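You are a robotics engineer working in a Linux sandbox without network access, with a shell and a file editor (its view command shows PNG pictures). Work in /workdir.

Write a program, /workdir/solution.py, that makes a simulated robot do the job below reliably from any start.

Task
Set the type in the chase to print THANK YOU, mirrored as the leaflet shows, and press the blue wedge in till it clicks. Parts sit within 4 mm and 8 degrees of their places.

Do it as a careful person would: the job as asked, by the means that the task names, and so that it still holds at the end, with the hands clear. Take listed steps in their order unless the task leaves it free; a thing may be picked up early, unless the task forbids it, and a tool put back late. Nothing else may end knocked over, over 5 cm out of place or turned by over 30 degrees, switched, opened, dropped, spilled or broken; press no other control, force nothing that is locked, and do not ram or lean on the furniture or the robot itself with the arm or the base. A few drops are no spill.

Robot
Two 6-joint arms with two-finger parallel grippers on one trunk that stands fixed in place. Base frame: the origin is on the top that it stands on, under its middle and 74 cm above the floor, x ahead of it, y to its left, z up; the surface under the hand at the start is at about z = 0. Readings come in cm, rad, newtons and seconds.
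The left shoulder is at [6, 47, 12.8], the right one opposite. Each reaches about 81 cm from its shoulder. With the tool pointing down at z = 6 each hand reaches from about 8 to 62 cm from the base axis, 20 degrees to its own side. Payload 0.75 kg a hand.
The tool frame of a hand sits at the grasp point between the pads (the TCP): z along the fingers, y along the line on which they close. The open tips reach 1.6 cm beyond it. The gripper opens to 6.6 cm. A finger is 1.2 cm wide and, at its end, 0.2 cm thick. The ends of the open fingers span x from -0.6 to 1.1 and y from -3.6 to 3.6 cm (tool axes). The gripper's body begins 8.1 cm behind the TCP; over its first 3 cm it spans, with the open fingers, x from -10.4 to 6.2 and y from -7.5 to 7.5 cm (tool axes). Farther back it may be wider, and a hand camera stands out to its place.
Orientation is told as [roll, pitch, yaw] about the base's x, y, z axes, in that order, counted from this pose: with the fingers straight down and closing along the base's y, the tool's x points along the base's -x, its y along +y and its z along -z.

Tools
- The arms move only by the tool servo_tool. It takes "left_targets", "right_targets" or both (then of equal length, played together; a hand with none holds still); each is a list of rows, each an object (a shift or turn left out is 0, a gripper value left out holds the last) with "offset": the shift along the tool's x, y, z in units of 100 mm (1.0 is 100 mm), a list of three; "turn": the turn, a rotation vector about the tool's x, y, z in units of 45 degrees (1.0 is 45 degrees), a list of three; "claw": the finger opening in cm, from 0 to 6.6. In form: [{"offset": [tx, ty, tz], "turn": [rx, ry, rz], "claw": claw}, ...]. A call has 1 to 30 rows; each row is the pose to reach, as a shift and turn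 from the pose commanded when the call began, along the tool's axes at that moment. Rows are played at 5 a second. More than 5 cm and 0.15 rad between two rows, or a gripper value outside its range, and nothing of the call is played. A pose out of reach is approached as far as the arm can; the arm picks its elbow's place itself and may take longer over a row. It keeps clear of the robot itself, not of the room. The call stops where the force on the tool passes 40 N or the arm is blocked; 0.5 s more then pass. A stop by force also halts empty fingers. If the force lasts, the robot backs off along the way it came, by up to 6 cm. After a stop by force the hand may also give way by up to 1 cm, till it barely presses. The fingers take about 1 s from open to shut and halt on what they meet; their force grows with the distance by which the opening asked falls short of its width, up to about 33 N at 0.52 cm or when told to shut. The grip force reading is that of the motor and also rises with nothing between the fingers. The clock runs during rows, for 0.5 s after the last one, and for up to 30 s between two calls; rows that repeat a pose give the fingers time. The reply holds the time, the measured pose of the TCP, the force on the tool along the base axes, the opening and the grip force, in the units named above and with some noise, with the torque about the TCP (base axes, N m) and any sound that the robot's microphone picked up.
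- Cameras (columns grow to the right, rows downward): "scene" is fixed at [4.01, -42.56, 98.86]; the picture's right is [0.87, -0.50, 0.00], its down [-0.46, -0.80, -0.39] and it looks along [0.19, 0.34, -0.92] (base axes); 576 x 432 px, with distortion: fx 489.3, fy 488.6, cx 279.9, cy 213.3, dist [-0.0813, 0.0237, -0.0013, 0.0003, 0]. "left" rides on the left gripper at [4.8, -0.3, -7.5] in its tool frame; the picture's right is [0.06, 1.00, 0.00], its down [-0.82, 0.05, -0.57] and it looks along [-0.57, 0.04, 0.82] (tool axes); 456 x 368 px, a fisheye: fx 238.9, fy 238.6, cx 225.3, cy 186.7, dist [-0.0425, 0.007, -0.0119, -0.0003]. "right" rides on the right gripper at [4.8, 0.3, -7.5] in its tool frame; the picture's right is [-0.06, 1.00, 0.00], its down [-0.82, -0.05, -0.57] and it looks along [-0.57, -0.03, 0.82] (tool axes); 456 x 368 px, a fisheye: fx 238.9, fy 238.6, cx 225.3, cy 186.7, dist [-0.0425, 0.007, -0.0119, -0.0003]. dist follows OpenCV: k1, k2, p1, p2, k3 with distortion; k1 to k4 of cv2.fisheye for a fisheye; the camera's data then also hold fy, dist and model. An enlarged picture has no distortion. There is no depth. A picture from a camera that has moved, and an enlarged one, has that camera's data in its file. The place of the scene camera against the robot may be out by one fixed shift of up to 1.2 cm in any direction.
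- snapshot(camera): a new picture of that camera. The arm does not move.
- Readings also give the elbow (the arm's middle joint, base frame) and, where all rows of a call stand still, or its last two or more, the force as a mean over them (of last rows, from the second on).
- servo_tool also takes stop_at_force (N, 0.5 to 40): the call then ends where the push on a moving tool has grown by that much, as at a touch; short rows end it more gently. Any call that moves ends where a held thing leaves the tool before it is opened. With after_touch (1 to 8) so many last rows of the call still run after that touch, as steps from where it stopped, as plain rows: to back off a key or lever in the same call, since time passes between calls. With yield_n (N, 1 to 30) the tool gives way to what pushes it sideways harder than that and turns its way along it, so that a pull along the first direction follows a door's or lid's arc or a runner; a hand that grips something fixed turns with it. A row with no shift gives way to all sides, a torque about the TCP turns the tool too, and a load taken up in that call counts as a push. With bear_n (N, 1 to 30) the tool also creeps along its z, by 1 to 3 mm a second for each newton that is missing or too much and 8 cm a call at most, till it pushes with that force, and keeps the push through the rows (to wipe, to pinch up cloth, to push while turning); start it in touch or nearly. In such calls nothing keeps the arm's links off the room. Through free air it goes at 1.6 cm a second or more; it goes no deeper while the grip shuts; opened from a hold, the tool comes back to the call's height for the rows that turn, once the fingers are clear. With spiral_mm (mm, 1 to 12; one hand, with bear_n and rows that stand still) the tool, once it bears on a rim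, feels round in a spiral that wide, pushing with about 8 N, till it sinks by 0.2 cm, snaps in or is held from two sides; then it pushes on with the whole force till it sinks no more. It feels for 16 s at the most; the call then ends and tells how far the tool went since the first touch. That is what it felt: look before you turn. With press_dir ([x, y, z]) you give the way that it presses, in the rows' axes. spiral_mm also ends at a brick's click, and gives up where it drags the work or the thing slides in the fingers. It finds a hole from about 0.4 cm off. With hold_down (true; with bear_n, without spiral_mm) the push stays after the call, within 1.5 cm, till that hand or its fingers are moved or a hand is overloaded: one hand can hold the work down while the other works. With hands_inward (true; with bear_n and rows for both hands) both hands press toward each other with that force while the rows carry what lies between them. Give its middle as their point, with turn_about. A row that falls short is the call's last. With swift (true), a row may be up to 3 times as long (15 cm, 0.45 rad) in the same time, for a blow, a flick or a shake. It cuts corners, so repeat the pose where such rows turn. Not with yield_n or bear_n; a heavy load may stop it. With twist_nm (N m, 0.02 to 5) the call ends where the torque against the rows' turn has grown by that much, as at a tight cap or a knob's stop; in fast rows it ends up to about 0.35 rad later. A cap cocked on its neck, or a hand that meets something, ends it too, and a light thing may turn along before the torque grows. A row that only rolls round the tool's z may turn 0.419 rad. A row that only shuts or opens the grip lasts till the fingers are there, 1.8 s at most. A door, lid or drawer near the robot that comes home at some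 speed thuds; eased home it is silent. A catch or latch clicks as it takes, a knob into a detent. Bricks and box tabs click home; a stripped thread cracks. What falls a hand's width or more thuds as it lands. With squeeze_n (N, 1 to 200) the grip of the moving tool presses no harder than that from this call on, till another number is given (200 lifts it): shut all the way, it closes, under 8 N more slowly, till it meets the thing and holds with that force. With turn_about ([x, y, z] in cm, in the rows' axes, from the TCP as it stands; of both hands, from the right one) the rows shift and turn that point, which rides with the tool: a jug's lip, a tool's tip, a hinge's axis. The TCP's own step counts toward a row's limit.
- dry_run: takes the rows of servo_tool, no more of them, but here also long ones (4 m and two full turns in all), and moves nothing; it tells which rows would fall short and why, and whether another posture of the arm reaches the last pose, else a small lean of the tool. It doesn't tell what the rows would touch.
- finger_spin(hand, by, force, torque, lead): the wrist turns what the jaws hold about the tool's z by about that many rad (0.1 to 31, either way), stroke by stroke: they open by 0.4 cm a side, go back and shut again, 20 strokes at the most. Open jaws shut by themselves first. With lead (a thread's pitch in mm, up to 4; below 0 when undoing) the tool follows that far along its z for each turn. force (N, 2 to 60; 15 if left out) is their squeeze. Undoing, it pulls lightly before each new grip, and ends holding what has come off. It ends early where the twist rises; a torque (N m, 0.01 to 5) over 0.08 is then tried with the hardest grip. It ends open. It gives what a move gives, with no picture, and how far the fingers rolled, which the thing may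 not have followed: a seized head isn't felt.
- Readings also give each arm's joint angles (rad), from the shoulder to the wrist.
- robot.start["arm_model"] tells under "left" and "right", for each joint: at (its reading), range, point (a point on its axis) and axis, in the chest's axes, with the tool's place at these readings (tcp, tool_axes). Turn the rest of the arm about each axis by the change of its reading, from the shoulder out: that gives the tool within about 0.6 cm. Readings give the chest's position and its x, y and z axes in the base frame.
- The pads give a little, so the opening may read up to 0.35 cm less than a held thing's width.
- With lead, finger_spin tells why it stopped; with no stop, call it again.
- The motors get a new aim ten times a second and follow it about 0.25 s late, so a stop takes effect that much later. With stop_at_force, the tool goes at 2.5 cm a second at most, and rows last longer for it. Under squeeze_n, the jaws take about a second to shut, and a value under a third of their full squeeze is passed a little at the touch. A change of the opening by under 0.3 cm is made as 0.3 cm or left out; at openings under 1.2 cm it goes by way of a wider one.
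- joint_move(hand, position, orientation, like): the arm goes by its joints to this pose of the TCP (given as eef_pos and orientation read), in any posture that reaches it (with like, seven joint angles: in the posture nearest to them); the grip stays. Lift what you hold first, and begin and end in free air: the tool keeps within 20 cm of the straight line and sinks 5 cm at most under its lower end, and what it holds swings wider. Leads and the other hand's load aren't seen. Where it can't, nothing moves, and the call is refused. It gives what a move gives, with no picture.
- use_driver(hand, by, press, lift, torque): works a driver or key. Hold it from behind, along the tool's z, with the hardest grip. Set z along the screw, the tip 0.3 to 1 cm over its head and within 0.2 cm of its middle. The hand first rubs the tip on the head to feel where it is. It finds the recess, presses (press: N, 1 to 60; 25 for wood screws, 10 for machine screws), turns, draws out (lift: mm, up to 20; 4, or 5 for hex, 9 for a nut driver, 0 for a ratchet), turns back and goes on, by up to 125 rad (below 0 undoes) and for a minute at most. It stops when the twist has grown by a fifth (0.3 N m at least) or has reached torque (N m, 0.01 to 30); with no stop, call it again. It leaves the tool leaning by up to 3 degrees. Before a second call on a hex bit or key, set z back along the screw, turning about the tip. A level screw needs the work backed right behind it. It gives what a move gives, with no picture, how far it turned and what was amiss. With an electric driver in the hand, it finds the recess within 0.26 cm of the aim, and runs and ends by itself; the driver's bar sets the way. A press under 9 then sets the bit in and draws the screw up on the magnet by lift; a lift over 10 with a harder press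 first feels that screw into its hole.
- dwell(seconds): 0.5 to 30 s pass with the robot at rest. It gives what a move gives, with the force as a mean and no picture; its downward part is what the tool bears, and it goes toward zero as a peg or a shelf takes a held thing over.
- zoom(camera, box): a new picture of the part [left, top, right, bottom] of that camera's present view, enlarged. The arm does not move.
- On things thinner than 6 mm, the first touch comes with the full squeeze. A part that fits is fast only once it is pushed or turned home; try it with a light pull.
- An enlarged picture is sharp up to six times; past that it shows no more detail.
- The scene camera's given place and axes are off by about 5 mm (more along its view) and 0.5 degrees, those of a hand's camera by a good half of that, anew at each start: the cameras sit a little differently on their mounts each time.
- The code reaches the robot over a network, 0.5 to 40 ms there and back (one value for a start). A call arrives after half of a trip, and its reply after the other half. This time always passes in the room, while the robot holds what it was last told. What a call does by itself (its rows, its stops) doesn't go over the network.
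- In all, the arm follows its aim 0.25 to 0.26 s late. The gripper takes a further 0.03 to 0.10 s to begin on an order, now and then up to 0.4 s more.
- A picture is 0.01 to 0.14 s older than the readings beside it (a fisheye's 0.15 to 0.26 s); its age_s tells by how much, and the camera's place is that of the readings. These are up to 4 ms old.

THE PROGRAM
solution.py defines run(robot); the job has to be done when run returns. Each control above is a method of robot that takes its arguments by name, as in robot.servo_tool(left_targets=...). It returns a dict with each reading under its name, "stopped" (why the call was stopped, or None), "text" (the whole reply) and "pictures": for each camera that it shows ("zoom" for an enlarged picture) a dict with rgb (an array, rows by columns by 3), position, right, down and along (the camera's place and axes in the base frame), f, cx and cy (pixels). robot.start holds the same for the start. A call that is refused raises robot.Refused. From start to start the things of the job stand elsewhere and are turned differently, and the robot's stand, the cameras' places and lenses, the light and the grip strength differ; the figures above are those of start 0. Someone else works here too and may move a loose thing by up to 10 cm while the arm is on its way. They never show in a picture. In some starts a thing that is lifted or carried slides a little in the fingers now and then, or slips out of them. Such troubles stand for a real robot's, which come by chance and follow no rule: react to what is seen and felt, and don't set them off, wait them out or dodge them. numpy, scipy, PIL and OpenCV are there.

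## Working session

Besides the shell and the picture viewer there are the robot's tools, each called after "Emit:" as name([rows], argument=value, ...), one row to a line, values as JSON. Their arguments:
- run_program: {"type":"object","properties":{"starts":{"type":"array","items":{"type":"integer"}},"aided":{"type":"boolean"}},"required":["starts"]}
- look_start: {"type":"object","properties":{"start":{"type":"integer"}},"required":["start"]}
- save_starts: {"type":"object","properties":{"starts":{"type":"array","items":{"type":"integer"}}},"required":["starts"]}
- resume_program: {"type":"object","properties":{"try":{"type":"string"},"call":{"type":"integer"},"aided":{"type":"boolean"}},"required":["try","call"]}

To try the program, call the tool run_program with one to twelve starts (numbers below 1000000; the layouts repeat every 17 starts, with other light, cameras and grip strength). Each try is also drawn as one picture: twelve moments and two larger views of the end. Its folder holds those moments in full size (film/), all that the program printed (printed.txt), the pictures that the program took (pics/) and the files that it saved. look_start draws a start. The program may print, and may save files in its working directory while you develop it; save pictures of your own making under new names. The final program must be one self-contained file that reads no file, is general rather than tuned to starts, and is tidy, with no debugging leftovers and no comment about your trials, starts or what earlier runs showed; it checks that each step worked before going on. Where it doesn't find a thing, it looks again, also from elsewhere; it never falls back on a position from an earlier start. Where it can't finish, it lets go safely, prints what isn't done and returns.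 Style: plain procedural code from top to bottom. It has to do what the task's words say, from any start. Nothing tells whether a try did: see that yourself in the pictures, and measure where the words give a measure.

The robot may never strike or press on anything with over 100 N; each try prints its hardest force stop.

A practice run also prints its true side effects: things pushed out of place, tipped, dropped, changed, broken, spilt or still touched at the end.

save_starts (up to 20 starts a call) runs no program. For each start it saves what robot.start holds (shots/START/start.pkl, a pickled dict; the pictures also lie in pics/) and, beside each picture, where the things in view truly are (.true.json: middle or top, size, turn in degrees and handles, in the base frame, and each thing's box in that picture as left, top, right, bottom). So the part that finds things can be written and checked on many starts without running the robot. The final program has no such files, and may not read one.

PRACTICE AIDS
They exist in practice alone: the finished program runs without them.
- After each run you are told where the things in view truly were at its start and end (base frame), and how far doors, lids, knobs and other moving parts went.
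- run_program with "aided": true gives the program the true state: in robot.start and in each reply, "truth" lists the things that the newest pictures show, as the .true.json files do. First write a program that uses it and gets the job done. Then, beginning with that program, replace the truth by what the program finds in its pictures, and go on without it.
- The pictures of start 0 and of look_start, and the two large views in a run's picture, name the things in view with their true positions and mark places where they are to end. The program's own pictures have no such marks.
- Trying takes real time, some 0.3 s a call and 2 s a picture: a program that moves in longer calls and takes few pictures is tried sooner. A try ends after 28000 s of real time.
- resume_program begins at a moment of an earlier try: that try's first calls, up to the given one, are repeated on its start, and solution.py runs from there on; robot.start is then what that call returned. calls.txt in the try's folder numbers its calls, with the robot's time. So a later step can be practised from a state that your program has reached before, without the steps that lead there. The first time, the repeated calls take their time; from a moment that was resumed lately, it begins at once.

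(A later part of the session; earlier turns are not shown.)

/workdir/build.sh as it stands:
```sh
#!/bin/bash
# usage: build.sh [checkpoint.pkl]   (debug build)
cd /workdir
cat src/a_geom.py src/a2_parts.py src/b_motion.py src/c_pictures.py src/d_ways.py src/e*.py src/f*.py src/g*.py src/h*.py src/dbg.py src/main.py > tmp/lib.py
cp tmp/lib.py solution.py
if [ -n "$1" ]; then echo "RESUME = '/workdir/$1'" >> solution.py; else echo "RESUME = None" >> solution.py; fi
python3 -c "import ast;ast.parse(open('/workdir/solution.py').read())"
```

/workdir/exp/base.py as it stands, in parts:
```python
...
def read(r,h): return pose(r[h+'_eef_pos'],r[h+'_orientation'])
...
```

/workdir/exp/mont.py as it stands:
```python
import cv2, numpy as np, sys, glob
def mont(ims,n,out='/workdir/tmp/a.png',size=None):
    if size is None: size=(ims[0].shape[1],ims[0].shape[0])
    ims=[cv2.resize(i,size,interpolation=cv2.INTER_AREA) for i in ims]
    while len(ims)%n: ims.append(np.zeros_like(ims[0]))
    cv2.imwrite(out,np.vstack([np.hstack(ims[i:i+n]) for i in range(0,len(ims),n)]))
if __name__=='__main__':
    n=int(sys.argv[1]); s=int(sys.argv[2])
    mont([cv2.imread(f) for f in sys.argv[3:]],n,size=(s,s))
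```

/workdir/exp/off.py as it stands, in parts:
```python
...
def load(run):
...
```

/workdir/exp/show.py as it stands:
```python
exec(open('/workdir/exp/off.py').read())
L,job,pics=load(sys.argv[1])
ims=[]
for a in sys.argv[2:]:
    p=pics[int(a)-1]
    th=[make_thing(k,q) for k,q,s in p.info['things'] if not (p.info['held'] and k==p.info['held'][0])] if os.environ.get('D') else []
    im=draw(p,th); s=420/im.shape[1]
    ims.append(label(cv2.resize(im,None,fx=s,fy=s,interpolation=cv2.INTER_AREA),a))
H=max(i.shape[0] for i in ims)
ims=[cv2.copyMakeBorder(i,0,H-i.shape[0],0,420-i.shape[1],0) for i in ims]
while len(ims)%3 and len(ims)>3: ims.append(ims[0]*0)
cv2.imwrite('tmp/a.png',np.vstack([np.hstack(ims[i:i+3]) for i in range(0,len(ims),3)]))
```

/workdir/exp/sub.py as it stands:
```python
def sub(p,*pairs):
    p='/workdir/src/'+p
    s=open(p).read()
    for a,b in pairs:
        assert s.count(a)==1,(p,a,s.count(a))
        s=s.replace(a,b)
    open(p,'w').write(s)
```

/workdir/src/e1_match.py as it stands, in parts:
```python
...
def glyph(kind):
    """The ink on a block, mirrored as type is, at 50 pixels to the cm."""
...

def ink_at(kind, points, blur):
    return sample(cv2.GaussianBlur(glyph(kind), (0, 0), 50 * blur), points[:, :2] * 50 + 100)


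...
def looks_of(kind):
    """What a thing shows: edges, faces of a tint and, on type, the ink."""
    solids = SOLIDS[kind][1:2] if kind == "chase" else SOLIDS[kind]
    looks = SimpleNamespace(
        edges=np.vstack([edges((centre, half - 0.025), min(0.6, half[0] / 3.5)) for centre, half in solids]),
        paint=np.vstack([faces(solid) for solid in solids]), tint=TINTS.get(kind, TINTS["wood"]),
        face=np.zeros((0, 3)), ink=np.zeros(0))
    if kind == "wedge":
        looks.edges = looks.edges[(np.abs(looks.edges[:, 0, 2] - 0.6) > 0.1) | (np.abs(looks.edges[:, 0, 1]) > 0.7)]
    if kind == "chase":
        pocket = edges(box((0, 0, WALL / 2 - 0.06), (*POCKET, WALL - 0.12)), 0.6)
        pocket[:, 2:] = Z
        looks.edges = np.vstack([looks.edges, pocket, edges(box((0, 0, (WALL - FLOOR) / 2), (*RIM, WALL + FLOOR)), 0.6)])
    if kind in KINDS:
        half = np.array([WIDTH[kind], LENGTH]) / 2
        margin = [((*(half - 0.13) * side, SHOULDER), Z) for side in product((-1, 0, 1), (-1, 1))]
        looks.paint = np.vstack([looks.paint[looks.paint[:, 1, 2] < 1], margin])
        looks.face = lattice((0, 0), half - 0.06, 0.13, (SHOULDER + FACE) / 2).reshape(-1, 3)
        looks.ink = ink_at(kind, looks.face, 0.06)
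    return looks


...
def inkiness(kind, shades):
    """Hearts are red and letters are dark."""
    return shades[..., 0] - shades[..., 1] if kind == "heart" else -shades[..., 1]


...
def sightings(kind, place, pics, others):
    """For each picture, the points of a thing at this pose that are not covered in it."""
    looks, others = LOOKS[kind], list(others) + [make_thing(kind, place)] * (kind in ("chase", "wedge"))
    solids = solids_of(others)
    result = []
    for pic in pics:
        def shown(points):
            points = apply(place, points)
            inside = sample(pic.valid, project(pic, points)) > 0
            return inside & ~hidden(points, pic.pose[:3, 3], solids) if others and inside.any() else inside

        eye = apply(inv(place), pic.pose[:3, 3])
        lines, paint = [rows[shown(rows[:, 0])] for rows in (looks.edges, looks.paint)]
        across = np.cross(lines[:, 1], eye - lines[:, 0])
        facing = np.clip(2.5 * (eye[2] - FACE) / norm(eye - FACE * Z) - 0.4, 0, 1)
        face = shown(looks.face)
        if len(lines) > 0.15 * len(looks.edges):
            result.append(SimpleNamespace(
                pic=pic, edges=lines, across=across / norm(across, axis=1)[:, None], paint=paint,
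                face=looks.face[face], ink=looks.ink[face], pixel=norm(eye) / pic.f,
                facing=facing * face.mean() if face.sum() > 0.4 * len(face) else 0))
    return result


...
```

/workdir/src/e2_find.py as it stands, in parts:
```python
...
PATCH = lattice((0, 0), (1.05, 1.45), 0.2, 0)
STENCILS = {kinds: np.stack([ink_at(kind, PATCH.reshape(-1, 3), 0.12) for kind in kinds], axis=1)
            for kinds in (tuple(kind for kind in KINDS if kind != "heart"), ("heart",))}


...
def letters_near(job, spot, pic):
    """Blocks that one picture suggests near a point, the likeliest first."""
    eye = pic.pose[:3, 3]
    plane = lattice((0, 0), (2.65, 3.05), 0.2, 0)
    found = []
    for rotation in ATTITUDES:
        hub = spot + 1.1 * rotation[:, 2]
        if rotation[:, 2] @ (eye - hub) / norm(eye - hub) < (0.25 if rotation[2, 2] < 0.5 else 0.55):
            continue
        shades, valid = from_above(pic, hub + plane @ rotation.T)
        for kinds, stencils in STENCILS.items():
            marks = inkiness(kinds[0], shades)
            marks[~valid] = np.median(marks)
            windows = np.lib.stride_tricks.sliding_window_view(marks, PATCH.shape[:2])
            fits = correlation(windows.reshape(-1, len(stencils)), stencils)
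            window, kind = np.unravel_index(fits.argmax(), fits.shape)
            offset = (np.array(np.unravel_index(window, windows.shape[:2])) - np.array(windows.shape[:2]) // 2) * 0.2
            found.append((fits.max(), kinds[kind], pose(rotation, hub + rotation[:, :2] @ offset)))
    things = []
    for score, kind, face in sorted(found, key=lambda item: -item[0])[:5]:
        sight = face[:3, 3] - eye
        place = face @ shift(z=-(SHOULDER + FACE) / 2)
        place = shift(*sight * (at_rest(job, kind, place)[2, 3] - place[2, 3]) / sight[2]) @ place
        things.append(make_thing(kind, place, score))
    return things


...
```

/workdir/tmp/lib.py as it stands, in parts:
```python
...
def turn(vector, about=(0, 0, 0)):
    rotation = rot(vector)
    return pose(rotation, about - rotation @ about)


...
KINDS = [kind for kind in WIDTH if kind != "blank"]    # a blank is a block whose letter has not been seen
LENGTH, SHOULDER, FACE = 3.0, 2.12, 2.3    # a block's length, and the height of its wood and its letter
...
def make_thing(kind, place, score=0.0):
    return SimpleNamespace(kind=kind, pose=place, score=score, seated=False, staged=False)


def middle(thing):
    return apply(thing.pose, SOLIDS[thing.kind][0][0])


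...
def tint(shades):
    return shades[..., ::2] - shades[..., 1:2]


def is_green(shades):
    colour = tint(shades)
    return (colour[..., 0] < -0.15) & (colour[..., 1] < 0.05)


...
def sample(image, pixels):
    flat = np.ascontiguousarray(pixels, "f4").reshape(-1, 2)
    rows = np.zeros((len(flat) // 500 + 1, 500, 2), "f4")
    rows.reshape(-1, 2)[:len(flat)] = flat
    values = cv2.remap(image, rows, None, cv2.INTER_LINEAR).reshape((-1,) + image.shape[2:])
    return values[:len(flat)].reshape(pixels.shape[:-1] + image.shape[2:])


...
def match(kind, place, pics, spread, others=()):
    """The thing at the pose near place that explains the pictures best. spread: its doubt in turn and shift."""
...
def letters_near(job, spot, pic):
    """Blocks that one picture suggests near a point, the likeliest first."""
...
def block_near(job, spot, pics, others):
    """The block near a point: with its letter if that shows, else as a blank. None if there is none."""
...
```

```bash
cd /workdir; for s in 3 5; do echo == $s; grep -v "CHECKPOINT\|review chase\|led to\|  est " runs/017_start$s/log.txt | cut -c1-460; done; echo == 7; cut -c1-300 runs/017_start7/log.txt
```

```text
== 3
[64|c18|p11] left 9 of 9 errors [-1.08 -0.24  0.05  3.26 -0.89 -0.44 -0.04 -0.01 -0.02 -0.22  0.13  0.01] [-0.23 -0.1  -0.06 -0.    0.  ] cast [ 0.04 -0.05] offset [ 0.85 -0.28]
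[155|c42|p26] right 9 of 9 errors [-0.19 -0.38  0.25  0.85  0.02 -2.87 -0.09  0.08 -0.22  0.1  -0.22 -0.04] [ 0.08 -0.    0.09  0.56 -0.39] cast [-0.  0.] offset [0. 0.]
[196|c55|p35] found [('chase', [30.0, -8.0], 0), ('wedge', [42.0, -11.0], 89), ('bar', [37.0, -28.0], 0), ('O', [17.0, 23.0], 0), ('Y', [18.0, 17.0], 15), ('heart', [18.0, -18.0], 21), ('U', [39.0, 19.0], 0), ('A', [17.0, -23.0], 23), ('blank', [16.0, -37.0], 90), ('heart', [19.0, -13.0], 0), ('K', [43.0, -33.0], 0), ('E', [23.0, -34.0], 0), ('N', [27.0, 23.0], 0), ('T', [36.0, 10.0], 0), ('V', [23.0, 5.0], 0), ('L', [30.0, -22.0], 0)]
[242|c59|p37] inspected T -> T e0.76 p0.97 i0.89 f2.0
[246|c60|p38] pick T left tilt 0 w2.2 e0.71 p0.98 i0.87 [-0.   -0.03  0.04]
[252|c63|p38]    closed 2.09 miss [ 0.34 -0.05 -0.15  0.05 -0.06 -0.03]
[267|c67|p38] put T at [28.85  2.72] tilt 0, left 0
[280|c73|p40] inspected T -> T e0.81 p0.98 i0.91 f2.0
[291|c76|p41] pick T right tilt 0 w3.0 e0.82 p0.99 i0.90 [ 0.03 -0.02  0.02]
[300|c81|p41]    closed 2.89 miss [ 0.21  0.1  -0.25  0.05 -0.06  0.07]
[306|c83|p42]    in hand kept 1.20/1.22 e0.71 p0.99 i0.84 [ 0.09 -0.41 -0.02  0.04  0.04  0.01]
[324|c91|p44]     T(-0.08 -0.13 0 e70 p97 i91)
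[340|c95|p46] inspected blank -> L e0.58 p0.95 i0.59 f1.0
[433|c121|p61] searched: [('chase', [30.0, -8.0]), ('wedge', [42.0, -11.0]), ('bar', [37.0, -28.0]), ('O', [17.0, 23.0]), ('Y', [18.0, 17.0]), ('heart', [18.0, -18.0]), ('U', [39.0, 19.0]), ('A', [17.0, -23.0]), ('L', [16.0, -37.0]), ('heart', [19.0, -13.0]), ('K', [43.0, -33.0]), ('E', [23.0, -34.0]), ('N', [27.0, 23.0]), ('V', [23.0, 5.0]), ('L', [30.0, -22.0])]
[534|c146|p76] searched: [('chase', [30.0, -8.0]), ('wedge', [42.0, -11.0]), ('bar', [37.0, -28.0]), ('O', [17.0, 23.0]), ('Y', [18.0, 17.0]), ('heart', [18.0, -18.0]), ('U', [39.0, 19.0]), ('A', [17.0, -23.0]), ('L', [16.0, -37.0]), ('heart', [19.0, -13.0]), ('K', [43.0, -33.0]), ('E', [23.0, -34.0]), ('N', [27.0, 23.0]), ('V', [23.0, 5.0]), ('L', [30.0, -22.0])]
== 5
[75|c20|p11] left 9 of 9 errors [ 0.82 -0.01  0.18 -2.63 -0.86 -0.04 -0.02  0.13  0.04 -0.12 -0.21  0.  ] [ 0.25 -0.01 -0.43  0.    0.  ] cast [-0.   -0.01] offset [-0.77 -0.3 ]
[149|c40|p23] right 9 of 9 errors [-0.75 -0.57  0.06  3.1  -1.22 -3.94 -0.17  0.   -0.2   0.17  0.06 -0.06] [ 0.25 -0.24 -0.34 -0.15 -0.22] cast [-0.02  0.01] offset [0. 0.]
[202|c56|p35] found [('chase', [30.0, -18.0], 0), ('wedge', [43.0, -36.0], 90), ('bar', [37.0, -38.0], 0), ('Y', [34.0, 14.0], 0), ('A', [42.0, -47.0], 0), ('T', [25.0, 14.0], 0), ('blank', [38.0, -52.0], 90), ('V', [23.0, -4.0], 0), ('K', [23.0, -31.0], 0), ('U', [20.0, -21.0], 0), ('blank', [16.0, 8.0], 90), ('O', [25.0, 7.0], 0), ('E', [23.0, -44.0], 0), ('heart', [22.0, -37.0], 0), ('L', [29.0, -31.0], 0), ('heart', [25.0, 0.0], 0)]
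[246|c60|p37] inspected T -> T e0.70 p0.93 i0.82 f2.0
[250|c61|p38] pick T left tilt 0 w3.0 e0.71 p0.99 i0.91 [-0.   -0.04  0.01]
[255|c64|p38]    closed 2.88 miss [ 0.1   0.02 -0.3  -0.02  0.01 -0.01]
[269|c68|p38] put T at [32.73 -2.8 ] tilt 0, left 0
[283|c74|p40] inspected T -> T e0.80 p0.98 i0.89 f2.0
[296|c78|p41] pick T right tilt 0 w3.0 e0.83 p0.99 i0.87 [ 0.03 -0.11  0.01]
[305|c83|p41]    closed 2.88 miss [-0.4  -0.18  0.07  0.01  0.17 -0.04]
[311|c85|p42]    in hand kept 1.23/1.19 e0.73 p0.98 i0.83 [ 0.01 -0.3  -0.01  0.01  0.    0.01]
[330|c93|p44]     T(-0.05 -0.11 0 e69 p96 i91)
[348|c97|p47] inspected blank -> A e0.48 p0.93 i0.62 f1.0
[383|c105|p49] inspected blank -> K e0.62 p0.94 i0.58 f1.0
[460|c128|p64] searched: [('chase', [30.0, -18.0]), ('wedge', [43.0, -36.0]), ('bar', [37.0, -38.0]), ('Y', [34.0, 14.0]), ('A', [42.0, -47.0]), ('A', [38.0, -52.0]), ('V', [23.0, -4.0]), ('K', [23.0, -31.0]), ('U', [20.0, -21.0]), ('K', [17.0, 8.0]), ('O', [25.0, 7.0]), ('E', [23.0, -44.0]), ('heart', [22.0, -37.0]), ('L', [29.0, -31.0]), ('heart', [25.0, 0.0])]
[556|c153|p79] searched: [('chase', [30.0, -18.0]), ('wedge', [43.0, -36.0]), ('bar', [37.0, -38.0]), ('Y', [34.0, 14.0]), ('A', [42.0, -47.0]), ('A', [38.0, -52.0]), ('V', [23.0, -4.0]), ('K', [23.0, -31.0]), ('U', [20.0, -21.0]), ('K', [17.0, 8.0]), ('O', [25.0, 7.0]), ('E', [23.0, -44.0]), ('heart', [22.0, -37.0]), ('L', [29.0, -31.0]), ('heart', [25.0, 0.0])]
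== 7
[67|c19|p11] left 9 of 9 errors [-0.23 -0.18  0.34  0.64  0.1  -1.06  0.04  0.    0.1   0.01  0.02  0.02] [-0.16 -0.06 -0.16 -0.   -0.  ] cast [ 0.04 -0.03] offset [-0.19 -0.12]
```

```bash
cd /workdir && export OMP_NUM_THREADS=1 OPENBLAS_NUM_THREADS=1 && python3 exp/show.py 017_start3 45 46 && cp tmp/a.png tmp/b.png && python3 exp/show.py 017_start5 45 46 47 48 49 && python3 - <<'E'
import cv2,numpy as np
a=cv2.imread('/workdir/tmp/a.png');b=cv2.imread('/workdir/tmp/b.png')
b=cv2.copyMakeBorder(b,0,0,0,a.shape[1]-b.shape[1],0)
cv2.imwrite('/workdir/tmp/a.png',np.vstack([b,a]))
E
```

```text
(no output)
```

View /workdir/tmp/a.png

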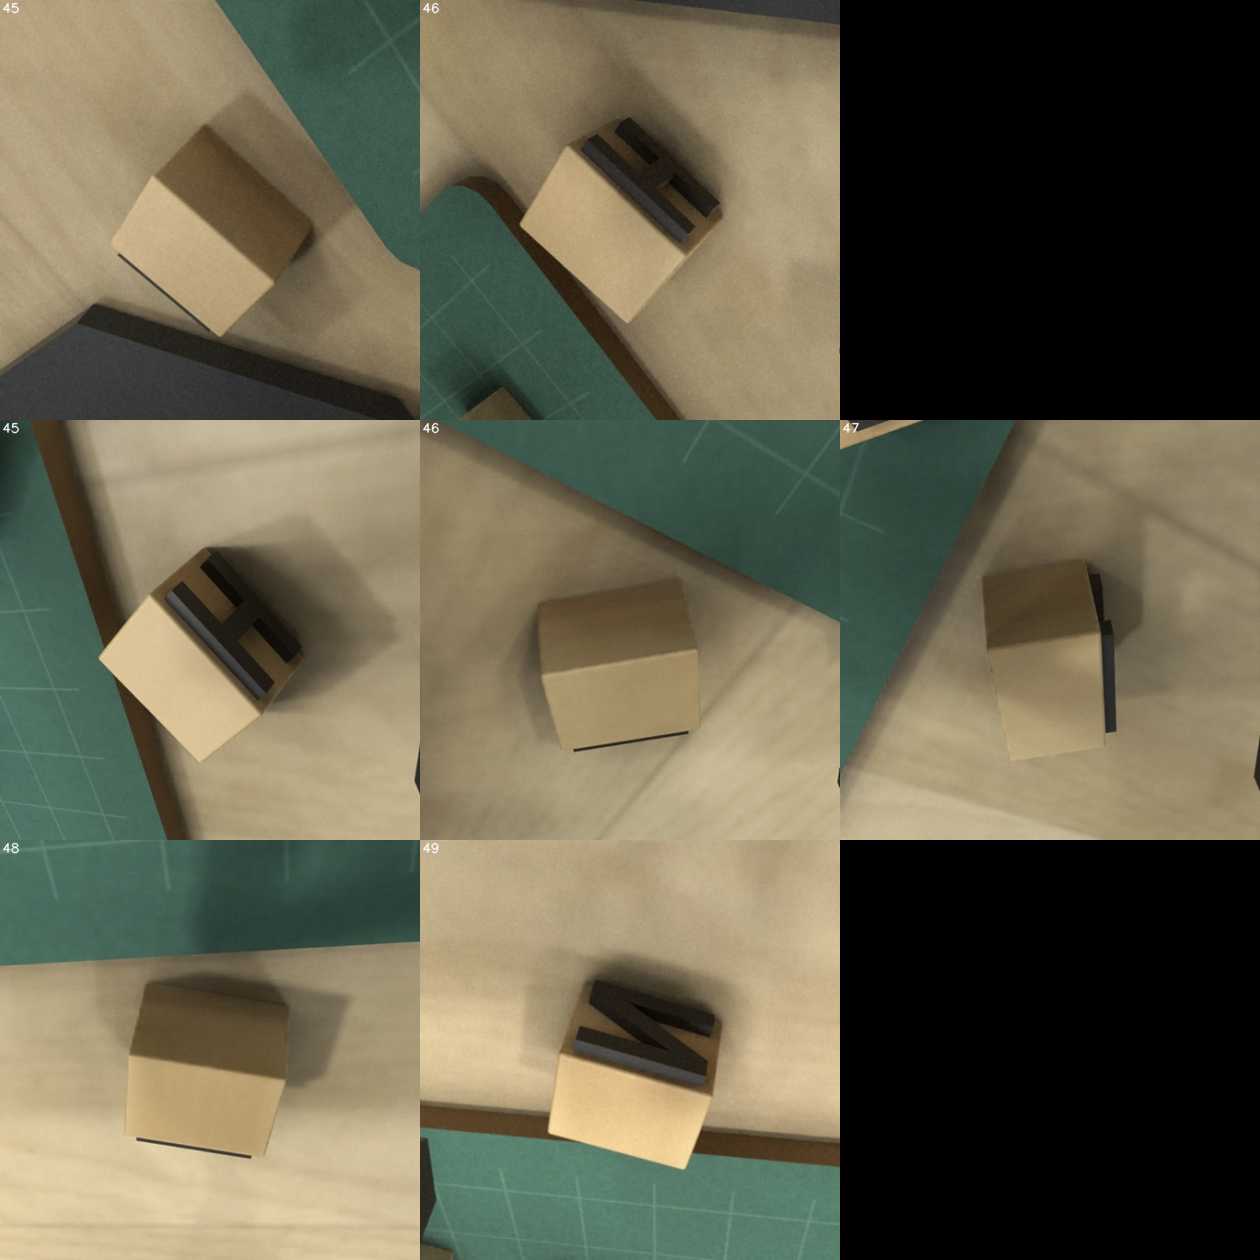

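```bash
cd /workdir && export OMP_NUM_THREADS=1 OPENBLAS_NUM_THREADS=1 && cat > exp/i1.py <<'E'
exec(open('/workdir/exp/off.py').read())
cases=[('017_start3',(45,46),(16,-37),'H'),('017_start5',(45,46,47),(38,-52),'H'),('017_start5',(48,49),(17,8),'N'),('016_start1',(54,55),(36,-48),'A')]
for run,idx,xy,true in cases:
    L,job,pics=load(run)
    P=[pics[i-1] for i in idx]
    k,q,_=min(pics[idx[-1]].info['things'],key=lambda t:norm(t[1][:2,3]-xy))
    th=make_thing(k,q); out=[]
    for kind in KINDS:
        r=max((match(kind,q@turn(Z*a),P,[0.08]*3+[0.2]*3) for a in (0,np.pi)),key=lambda t:t.score)
        out.append((r.score,kind,r.edge,r.ink))
    print(run,true,k,' '.join('%s %.2f(e%.2f i%.2f)'%(k,s,e,i) for s,k,e,i in sorted(out)[::-1][:5]))
    print('   ',[[ (t.kind,round(float(t.score),2)) for t in letters_near(job,middle(th),p)] for p in P])
    t=block_near(job,middle(th),P,[]); print('   ->',t.kind,t.score,t.ink)
E
python3 exp/i1.py
```

```text
017_start3 H L L 0.83(e0.58 i0.59) K 0.75(e0.63 i0.45) A 0.72(e0.54 i0.52) E 0.71(e0.57 i0.48) V 0.67(e0.55 i0.47)
    [[('L', 0.64), ('E', 0.62), ('A', 0.6), ('L', 0.6), ('L', 0.6)], [('L', 0.73), ('L', 0.72), ('L', 0.7), ('L', 0.7), ('L', 0.7)]]
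   -> L 0.8256276223069241 0.5855991244316101
017_start5 H A L 0.75(e0.49 i0.62) A 0.73(e0.49 i0.62) K 0.67(e0.57 i0.46) E 0.64(e0.48 i0.53) Y 0.64(e0.46 i0.56)
    [[('E', 0.68), ('T', 0.66), ('T', 0.63), ('K', 0.63), ('T', 0.63)], [('T', 0.63), ('E', 0.62), ('L', 0.62), ('A', 0.61), ('T', 0.61)], [('L', 0.78), ('L', 0.77), ('L', 0.73), ('L', 0.71), ('L', 0.71)]]
   -> A 0.7325608757255352 0.6244778037071228
017_start5 N K N 0.94(e0.65 i0.63) K 0.88(e0.64 i0.58) H 0.86(e0.61 i0.60) A 0.84(e0.58 i0.60) V 0.80(e0.58 i0.57)
    [[('E', 0.63), ('E', 0.62), ('E', 0.61), ('A', 0.61), ('L', 0.6)], [('A', 0.66), ('E', 0.66), ('K', 0.65), ('V', 0.63), ('K', 0.62)]]
   -> N 0.8615534338066541 0.5618366599082947
016_start1 A A A 0.93(e0.61 i0.65) V 0.85(e0.61 i0.59) Y 0.75(e0.61 i0.48) K 0.67(e0.58 i0.44) N 0.63(e0.42 i0.59)
    [[('L', 0.68), ('T', 0.66), ('L', 0.61), ('L', 0.61), ('A', 0.61)], [('A', 0.69), ('L', 0.67), ('V', 0.66), ('N', 0.65), ('N', 0.65)]]
   -> A 0.9221872385365985 0.643563449382782
```

```bash
cd /workdir && export OMP_NUM_THREADS=1 OPENBLAS_NUM_THREADS=1 && python3 - <<'E'
exec(open('exp/sub.py').read())
sub('e1_match.py',
('''def ink_at(kind, points, blur):
    return sample(cv2.GaussianBlur(glyph(kind), (0, 0), 50 * blur), points[:, :2] * 50 + 100)
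''','''GLYPHS = {(kind, blur): cv2.GaussianBlur(glyph(kind), (0, 0), 50 * blur) for kind in KINDS for blur in (0.06, 0.12)}


def ink_at(kind, points, blur, sight):
    """The ink at these points of a block's face. The raised strokes look thicker along a slanting sight."""
    depths = np.array([-0.5, 0, 0.5])[:, None, None] * (FACE - SHOULDER)
    slant = sight[:2] / max(sight[2], 0.2 * norm(sight))
    return sample(GLYPHS[kind, blur], (points[:, :2] + depths * slant) * 50 + 100).max(axis=0)
'''),
("face=np.zeros((0, 3)), ink=np.zeros(0))","face=np.zeros((0, 3)))"),
("        looks.ink = ink_at(kind, looks.face, 0.06)\n",""),
('''        face = shown(looks.face)
        if len(lines) > 0.15 * len(looks.edges):
            result.append(SimpleNamespace(
                pic=pic, edges=lines, across=across / norm(across, axis=1)[:, None], paint=paint,
                face=looks.face[face], ink=looks.ink[face], pixel=norm(eye) / pic.f,
                facing=facing * face.mean() if face.sum() > 0.4 * len(face) else 0))''','''        face = looks.face[shown(looks.face)]
        facing *= len(face) / len(looks.face) if len(face) > 0.4 * len(looks.face) else 0
        if len(lines) > 0.15 * len(looks.edges):
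            result.append(SimpleNamespace(
                pic=pic, edges=lines, across=across / norm(across, axis=1)[:, None], paint=paint, face=face,
                ink=facing and ink_at(kind, face, 0.06, eye - FACE * Z), pixel=norm(eye) / pic.f, facing=facing))'''))
sub('e2_find.py',
('''STENCILS = {kinds: np.stack([ink_at(kind, PATCH.reshape(-1, 3), 0.12) for kind in kinds], axis=1)
            for kinds in (tuple(kind for kind in KINDS if kind != "heart"), ("heart",))}
''',''),
('''        for kinds, stencils in STENCILS.items():
''','''        for kinds in ([kind for kind in KINDS if kind != "heart"], ["heart"]):
            stencils = np.stack([ink_at(kind, PATCH.reshape(-1, 3), 0.12, (eye - hub) @ rotation) for kind in kinds], axis=1)
'''))
E
./build.sh; python3 exp/i1.py
cat > exp/i2.py <<'E'
exec(open('/workdir/exp/off.py').read())
for w,b in ((1,1),(0.5,1),(0.3,1),(0,1)):
    def inkiness(kind, shades):
        return shades[..., 0] - shades[..., 1] if kind == "heart" else -w*shades[..., 1]+b*(shades[...,2]-shades[...,0])
    print('w',w,b)
    exec(open('/workdir/exp/i1.py').read().split('\n',1)[1])
E
python3 exp/i2.py | grep -v '\[\['
```

```text
017_start3 H L L 0.88(e0.58 i0.64) A 0.75(e0.55 i0.54) E 0.74(e0.58 i0.50) V 0.73(e0.56 i0.50) K 0.72(e0.63 i0.43)
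    [[('L', 0.71), ('L', 0.71), ('L', 0.71), ('L', 0.7), ('L', 0.69)], [('L', 0.77), ('L', 0.75), ('L', 0.75), ('L', 0.74), ('L', 0.74)]]
   -> A 0.8553221057087665 0.555422842502594
017_start5 H A L 0.82(e0.55 i0.63) A 0.78(e0.50 i0.65) K 0.74(e0.58 i0.52) Y 0.74(e0.47 i0.65) V 0.71(e0.51 i0.57)
    [[('L', 0.73), ('L', 0.69), ('E', 0.69), ('K', 0.68), ('L', 0.68)], [('L', 0.72), ('L', 0.69), ('T', 0.69), ('L', 0.67), ('L', 0.66)], [('L', 0.73), ('L', 0.72), ('L', 0.72), ('T', 0.71), ('L', 0.71)]]
   -> blank 0.6139456447106879 0.0
017_start5 N K N 1.01(e0.62 i0.72) K 0.94(e0.59 i0.70) A 0.92(e0.53 i0.73) V 0.89(e0.53 i0.71) H 0.82(e0.56 i0.65)
    [[('L', 0.69), ('L', 0.68), ('L', 0.66), ('E', 0.66), ('L', 0.65)], [('A', 0.74), ('V', 0.73), ('L', 0.71), ('L', 0.7), ('K', 0.7)]]
   -> N 0.9834248922306769 0.7169918417930603
016_start1 A A A 1.07(e0.60 i0.80) V 1.04(e0.61 i0.77) Y 0.86(e0.61 i0.58) N 0.73(e0.40 i0.72) K 0.73(e0.58 i0.50)
    [[('L', 0.71), ('L', 0.69), ('T', 0.69), ('T', 0.69), ('L', 0.68)], [('A', 0.78), ('V', 0.76), ('L', 0.74), ('L', 0.73), ('L', 0.71)]]
   -> A 1.0760729581664432 0.800081729888916
w 1 1
017_start3 H L L 0.84(e0.57 i0.60) E 0.65(e0.57 i0.42) T 0.65(e0.43 i0.61) K 0.65(e0.56 i0.44) H 0.60(e0.64 i0.30)
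   -> H 1.0044081813923393 0.8576990365982057
017_start5 H A L 0.71(e0.51 i0.57) K 0.52(e0.57 i0.31) E 0.52(e0.46 i0.43) Y 0.51(e0.43 i0.46) A 0.49(e0.45 i0.42)
   -> N 0.9137191030833146 0.731984555721283
017_start5 N K N 1.14(e0.61 i0.88) K 0.95(e0.63 i0.66) H 0.93(e0.60 i0.68) A 0.91(e0.52 i0.74) V 0.90(e0.51 i0.74)
   -> N 1.1485143775842057 0.8709793090820312
016_start1 A A A 1.12(e0.60 i0.86) V 1.09(e0.60 i0.83) Y 0.89(e0.60 i0.63) N 0.72(e0.37 i0.76) K 0.72(e0.58 i0.49)
   -> A 1.1275778171714776 0.8524887561798096
w 0.5 1
017_start3 H L L 0.60(e0.45 i0.53) heart 0.59(e0.67 i0.24) K 0.51(e0.57 i0.28) H 0.49(e0.64 i0.19) N 0.47(e0.64 i0.17)
   -> H 1.0215219060743075 0.8888418078422545
017_start5 H A L 0.58(e0.41 i0.54) heart 0.46(e0.58 i0.24) E 0.40(e0.39 i0.38) K 0.35(e0.59 i0.12) T 0.27(e0.36 i0.32)
   -> H 1.0425477612534793 0.8528928160667419
017_start5 N K N 1.21(e0.63 i0.91) H 0.98(e0.63 i0.69) A 0.87(e0.52 i0.69) V 0.87(e0.51 i0.71) K 0.86(e0.61 i0.60)
   -> N 1.2120679649111032 0.9137654304504395
016_start1 A A A 1.14(e0.60 i0.87) V 1.11(e0.60 i0.85) Y 0.90(e0.60 i0.63) L 0.74(e0.41 i0.72) N 0.73(e0.39 i0.73)
   -> A 1.137059008915226 0.8687357902526855
w 0.3 1
017_start3 H L L 0.62(e0.38 i0.64) heart 0.59(e0.67 i0.24) T 0.46(e0.44 i0.41) H 0.42(e0.65 i0.11) K 0.42(e0.64 i0.11)
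   -> H 1.003382762926622 0.8681739568710327
017_start5 H A L 0.55(e0.40 i0.53) heart 0.46(e0.58 i0.24) E 0.34(e0.39 i0.33) K 0.26(e0.59 i0.03) T 0.24(e0.37 i0.27)
   -> H 1.0277718907801918 0.8385120034217834
017_start5 N K N 1.21(e0.64 i0.90) H 0.98(e0.61 i0.72) V 0.85(e0.52 i0.67) A 0.82(e0.48 i0.72) K 0.79(e0.53 i0.62)
   -> N 1.1989278959670098 0.9118110537528992
016_start1 A A A 1.13(e0.60 i0.87) V 1.11(e0.60 i0.85) Y 0.90(e0.60 i0.63) L 0.73(e0.41 i0.71) U 0.72(e0.56 i0.50)
   -> A 1.1397170376532575 0.8650135397911072
w 0 1
017_start3 H L L 0.75(e0.51 i0.57) heart 0.59(e0.67 i0.24) E 0.51(e0.51 i0.35) K 0.47(e0.53 i0.29) T 0.43(e0.45 i0.35)
   -> T 0.7673554513604335 0.6475915312767029
017_start5 H A L 0.55(e0.36 i0.59) heart 0.46(e0.58 i0.24) E 0.30(e0.36 i0.35) K 0.30(e0.43 i0.26) T 0.23(e0.31 i0.32)
   -> H 0.9222617293894687 0.7222399115562439
017_start5 N K N 1.03(e0.65 i0.71) H 0.94(e0.62 i0.66) L 0.86(e0.64 i0.55) K 0.79(e0.63 i0.50) V 0.76(e0.48 i0.67)
   -> N 1.0124422435520182 0.7130321264266968
016_start1 A A A 1.05(e0.60 i0.79) V 1.03(e0.60 i0.78) Y 0.83(e0.60 i0.57) U 0.65(e0.56 i0.44) N 0.62(e0.55 i0.42)
   -> A 1.0515029237866091 0.779701828956604
```

```bash
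cd /workdir && export OMP_NUM_THREADS=1 OPENBLAS_NUM_THREADS=1 && python3 - <<'E'
exec(open('exp/sub.py').read())
sub('e1_match.py',('''    """Hearts are red and letters are dark."""
    return shades[..., 0] - shades[..., 1] if kind == "heart" else -shades[..., 1]''','''    """Hearts are redder than the wood. Letters are darker and greyer, which tells them from shadows."""
    return shades @ np.float32((1, -1, 0) if kind == "heart" else (-1, -0.5, 1))'''))
E
./build.sh; cat exp/f3.py; (python3 exp/f3.py 0 > tmp/f3_0.txt &  python3 exp/f3.py 1 > tmp/f3_1.txt; wait); cut -c1-420 tmp/f3_0.txt tmp/f3_1.txt
```

```text
exec(open('/workdir/exp/off.py').read())
runs=SURV[int(sys.argv[1])::2] if len(sys.argv)==2 else sys.argv[2:]
for run in runs:
    L,job,pics=load_survey(run)
    T=truth_of(L,job)
    t0=time.time()
    find_leaflet(job,pics)
    job.things=[find_chase(job,pics)]
    t1=time.time()
    find_parts(job,pics,job.mat.pose[:2,3],(26,44))
    out=[];used=[]
    for t in T:
        m=min(job.things,key=lambda m:norm(middle(m)[:2]-t.c[:2])); d=norm(middle(m)[:2]-t.c[:2])
        if d>1.5: out.append('MISS %s%d'%(t.kind,t.tilt)); continue
        used.append(m)
        tilt=np.degrees(lean(m.pose))
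        if m.kind!=t.kind or (d>0.3 and t.kind not in ('chase','wedge')) or abs(tilt-t.tilt)>7 or m.edge<0.56 or (m.kind in KINDS and m.ink<0.7) or m.paint<0.65: out.append('%s%d->%s%d d%.1f e%.2f p%.2f i%.2f f%.1f'%(t.kind,t.tilt,m.kind,tilt,d,m.edge,m.paint,m.ink,m.facing))
    for m in job.things:
        if all(m is not u for u in used): out.append('FALSE %s %s e%.2f p%.2f i%.2f'%(m.kind,np.round(middle(m)[:2]-job.mat.pose[:2,3]),m.edge,m.paint,m.ink))
    lf=[t for t in L['start']['truth'] if 'leaflet' in t['name']]
    print(run,'%.0f+%.0fs'%(t1-t0,time.time()-t1),'leaflet %.1f %.1f'%(job.leaflet.pose[0,3]-job.mat.pose[0,3],np.degrees(heading(job.leaflet.pose))),lf and lf[0]['yaw'],'|',' | '.join(out),flush=True)
    pickle.dump((job.things,job.leaflet),open('tmp/found_%s.pkl'%run,'wb'))
010_start0 1+36s leaflet 18.4 -92.9 -93.0 | heart90->blank89 d0.2 e0.61 p0.99 i0.00 f0.0
011_start18 1+34s leaflet 18.1 -92.3 [] | A90->blank89 d0.1 e0.55 p0.96 i0.00 f0.0
011_start22 1+35s leaflet 18.7 -88.9 -89.0 | H90->T50 d0.3 e0.46 p0.99 i0.57 f1.6 | N90->blank90 d0.1 e0.61 p0.98 i0.00 f0.0 | chase0->chase0 d0.7 e0.69 p0.64 i0.00 f0.0
011_start25 1+35s leaflet 17.6 -85.4 [] | U90->blank90 d0.1 e0.67 p0.93 i0.00 f0.0
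011_start29 1+35s leaflet 18.8 -88.3 [] | T90->blank90 d0.1 e0.64 p0.92 i0.00 f0.0 | heart90->blank90 d0.2 e0.66 p0.98 i0.00 f0.0
011_start31 1+34s leaflet 16.9 -89.4 [] | H90->blank90 d0.2 e0.57 p0.98 i0.00 f0.0 | U0->U7 d0.2 e0.63 p0.91 i0.94 f3.7 | wedge90->wedge90 d0.7 e0.55 p0.91 i0.00 f0.0
010_start4 1+42s leaflet 18.1 -91.1 [] | heart90->blank90 d0.2 e0.63 p0.98 i0.00 f0.0
011_start20 1+31s leaflet 17.6 -92.9 [] | H90->L88 d0.3 e0.53 p0.99 i0.58 f1.6
011_start24 1+33s leaflet 17.9 -94.6 [] | T18->T17 d0.0 e0.55 p0.99 i0.91 f1.9 | N90->blank89 d0.1 e0.64 p0.93 i0.00 f0.0
011_start26 1+32s leaflet 18.5 -90.6 [] | bar90->bar0 d0.1 e0.64 p0.97 i0.00 f0.0
011_start30 1+44s leaflet 18.0 -90.0 -90.0 | heart90->blank89 d0.2 e0.60 p1.00 i0.00 f0.0 | heart90->blank90 d0.2 e0.64 p0.95 i0.00 f0.0
011_start33 1+29s leaflet 18.2 -93.4 [] | N90->blank90 d0.1 e0.61 p0.97 i0.00 f0.0
```

```bash
cd /workdir && export OMP_NUM_THREADS=1 OPENBLAS_NUM_THREADS=1 && python3 exp/show.py 017_start7 1 2 3 12 13 14 && python3 - <<'E'
exec(open('/workdir/exp/off.py').read())
L,job,pics=load('017_start7')
for p in pics[2:]:
    t=tint(p.shades); print(p.info['arm'],getattr(p,'grid',None),p.seen is not None, np.round(is_green(p.shades).mean(),2), np.median(t[t[...,0]<np.percentile(t[...,0],40)],axis=0))
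E
```

```text
left (np.float64(0.9313020983041104), np.float64(0.00037534051438880905), 3479) True 0.46 [-0.32 -0.14]
left (np.float64(0.9233403582718651), np.float64(0.0003772246709946181), 3796) True 0.44 [-0.32 -0.14]
left (np.float64(0.9006348330113166), np.float64(0.0003161405827090844), 3623) True 0.43 [-0.32 -0.13]
left (np.float64(0.9339308578745198), np.float64(0.0005074754042751236), 3905) True 0.5 [-0.32 -0.14]
left (np.float64(0.9253403601229688), np.float64(0.0005966856445042758), 2277) True 0.31 [-0.32 -0.13]
left (np.float64(0.9091188210009211), np.float64(0.0003311494622600014), 3257) True 0.36 [-0.32 -0.13]
left (np.float64(0.9571097372488409), np.float64(0.00046730129403398996), 2588) True 0.36 [-0.31 -0.13]
left (np.float64(0.936734693877551), np.float64(0.0005448986515067422), 1960) True 0.3 [-0.31 -0.13]
left (np.float64(0.894901144640999), np.float64(0.00046727336179517513), 3844) True 0.42 [-0.32 -0.13]
left (np.float64(0.9109461966604824), np.float64(0.001122359483416385), 1078) True 0.15 [ 0.01 -0.14]
left (np.float64(0.9341507720254314), np.float64(0.0007916279335545953), 2202) True 0.27 [-0.31 -0.13]
left (np.float64(0.8900445765230312), np.float64(0.0009181596598323255), 673) True 0.12 [ 0.02 -0.14]
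right None False 0.07 [-0.14 -0.26]
right None False 0.04 [-0.13 -0.25]
right None False 0.05 [-0.13 -0.26]
right None False 0.04 [-0.13 -0.26]
right None False 0.04 [-0.13 -0.26]
right None False 0.04 [-0.13 -0.26]
right None False 0.05 [-0.14 -0.26]
right None False 0.04 [-0.13 -0.26]
right None False 0.02 [-0.13 -0.25]
right None False 0.04 [-0.13 -0.25]
right None False 0.06 [-0.14 -0.26]
right None False 0.04 [-0.14 -0.25]
right None False 0.04 [-0.13 -0.25]
right None False 0.05 [-0.13 -0.25]
right None False 0.03 [-0.13 -0.26]
right None False 0.04 [-0.13 -0.26]
right None False 0.03 [-0.13 -0.26]
right None False 0.02 [-0.13 -0.25]
right None False 0.07 [-0.14 -0.26]
right None False 0.04 [-0.13 -0.25]
```

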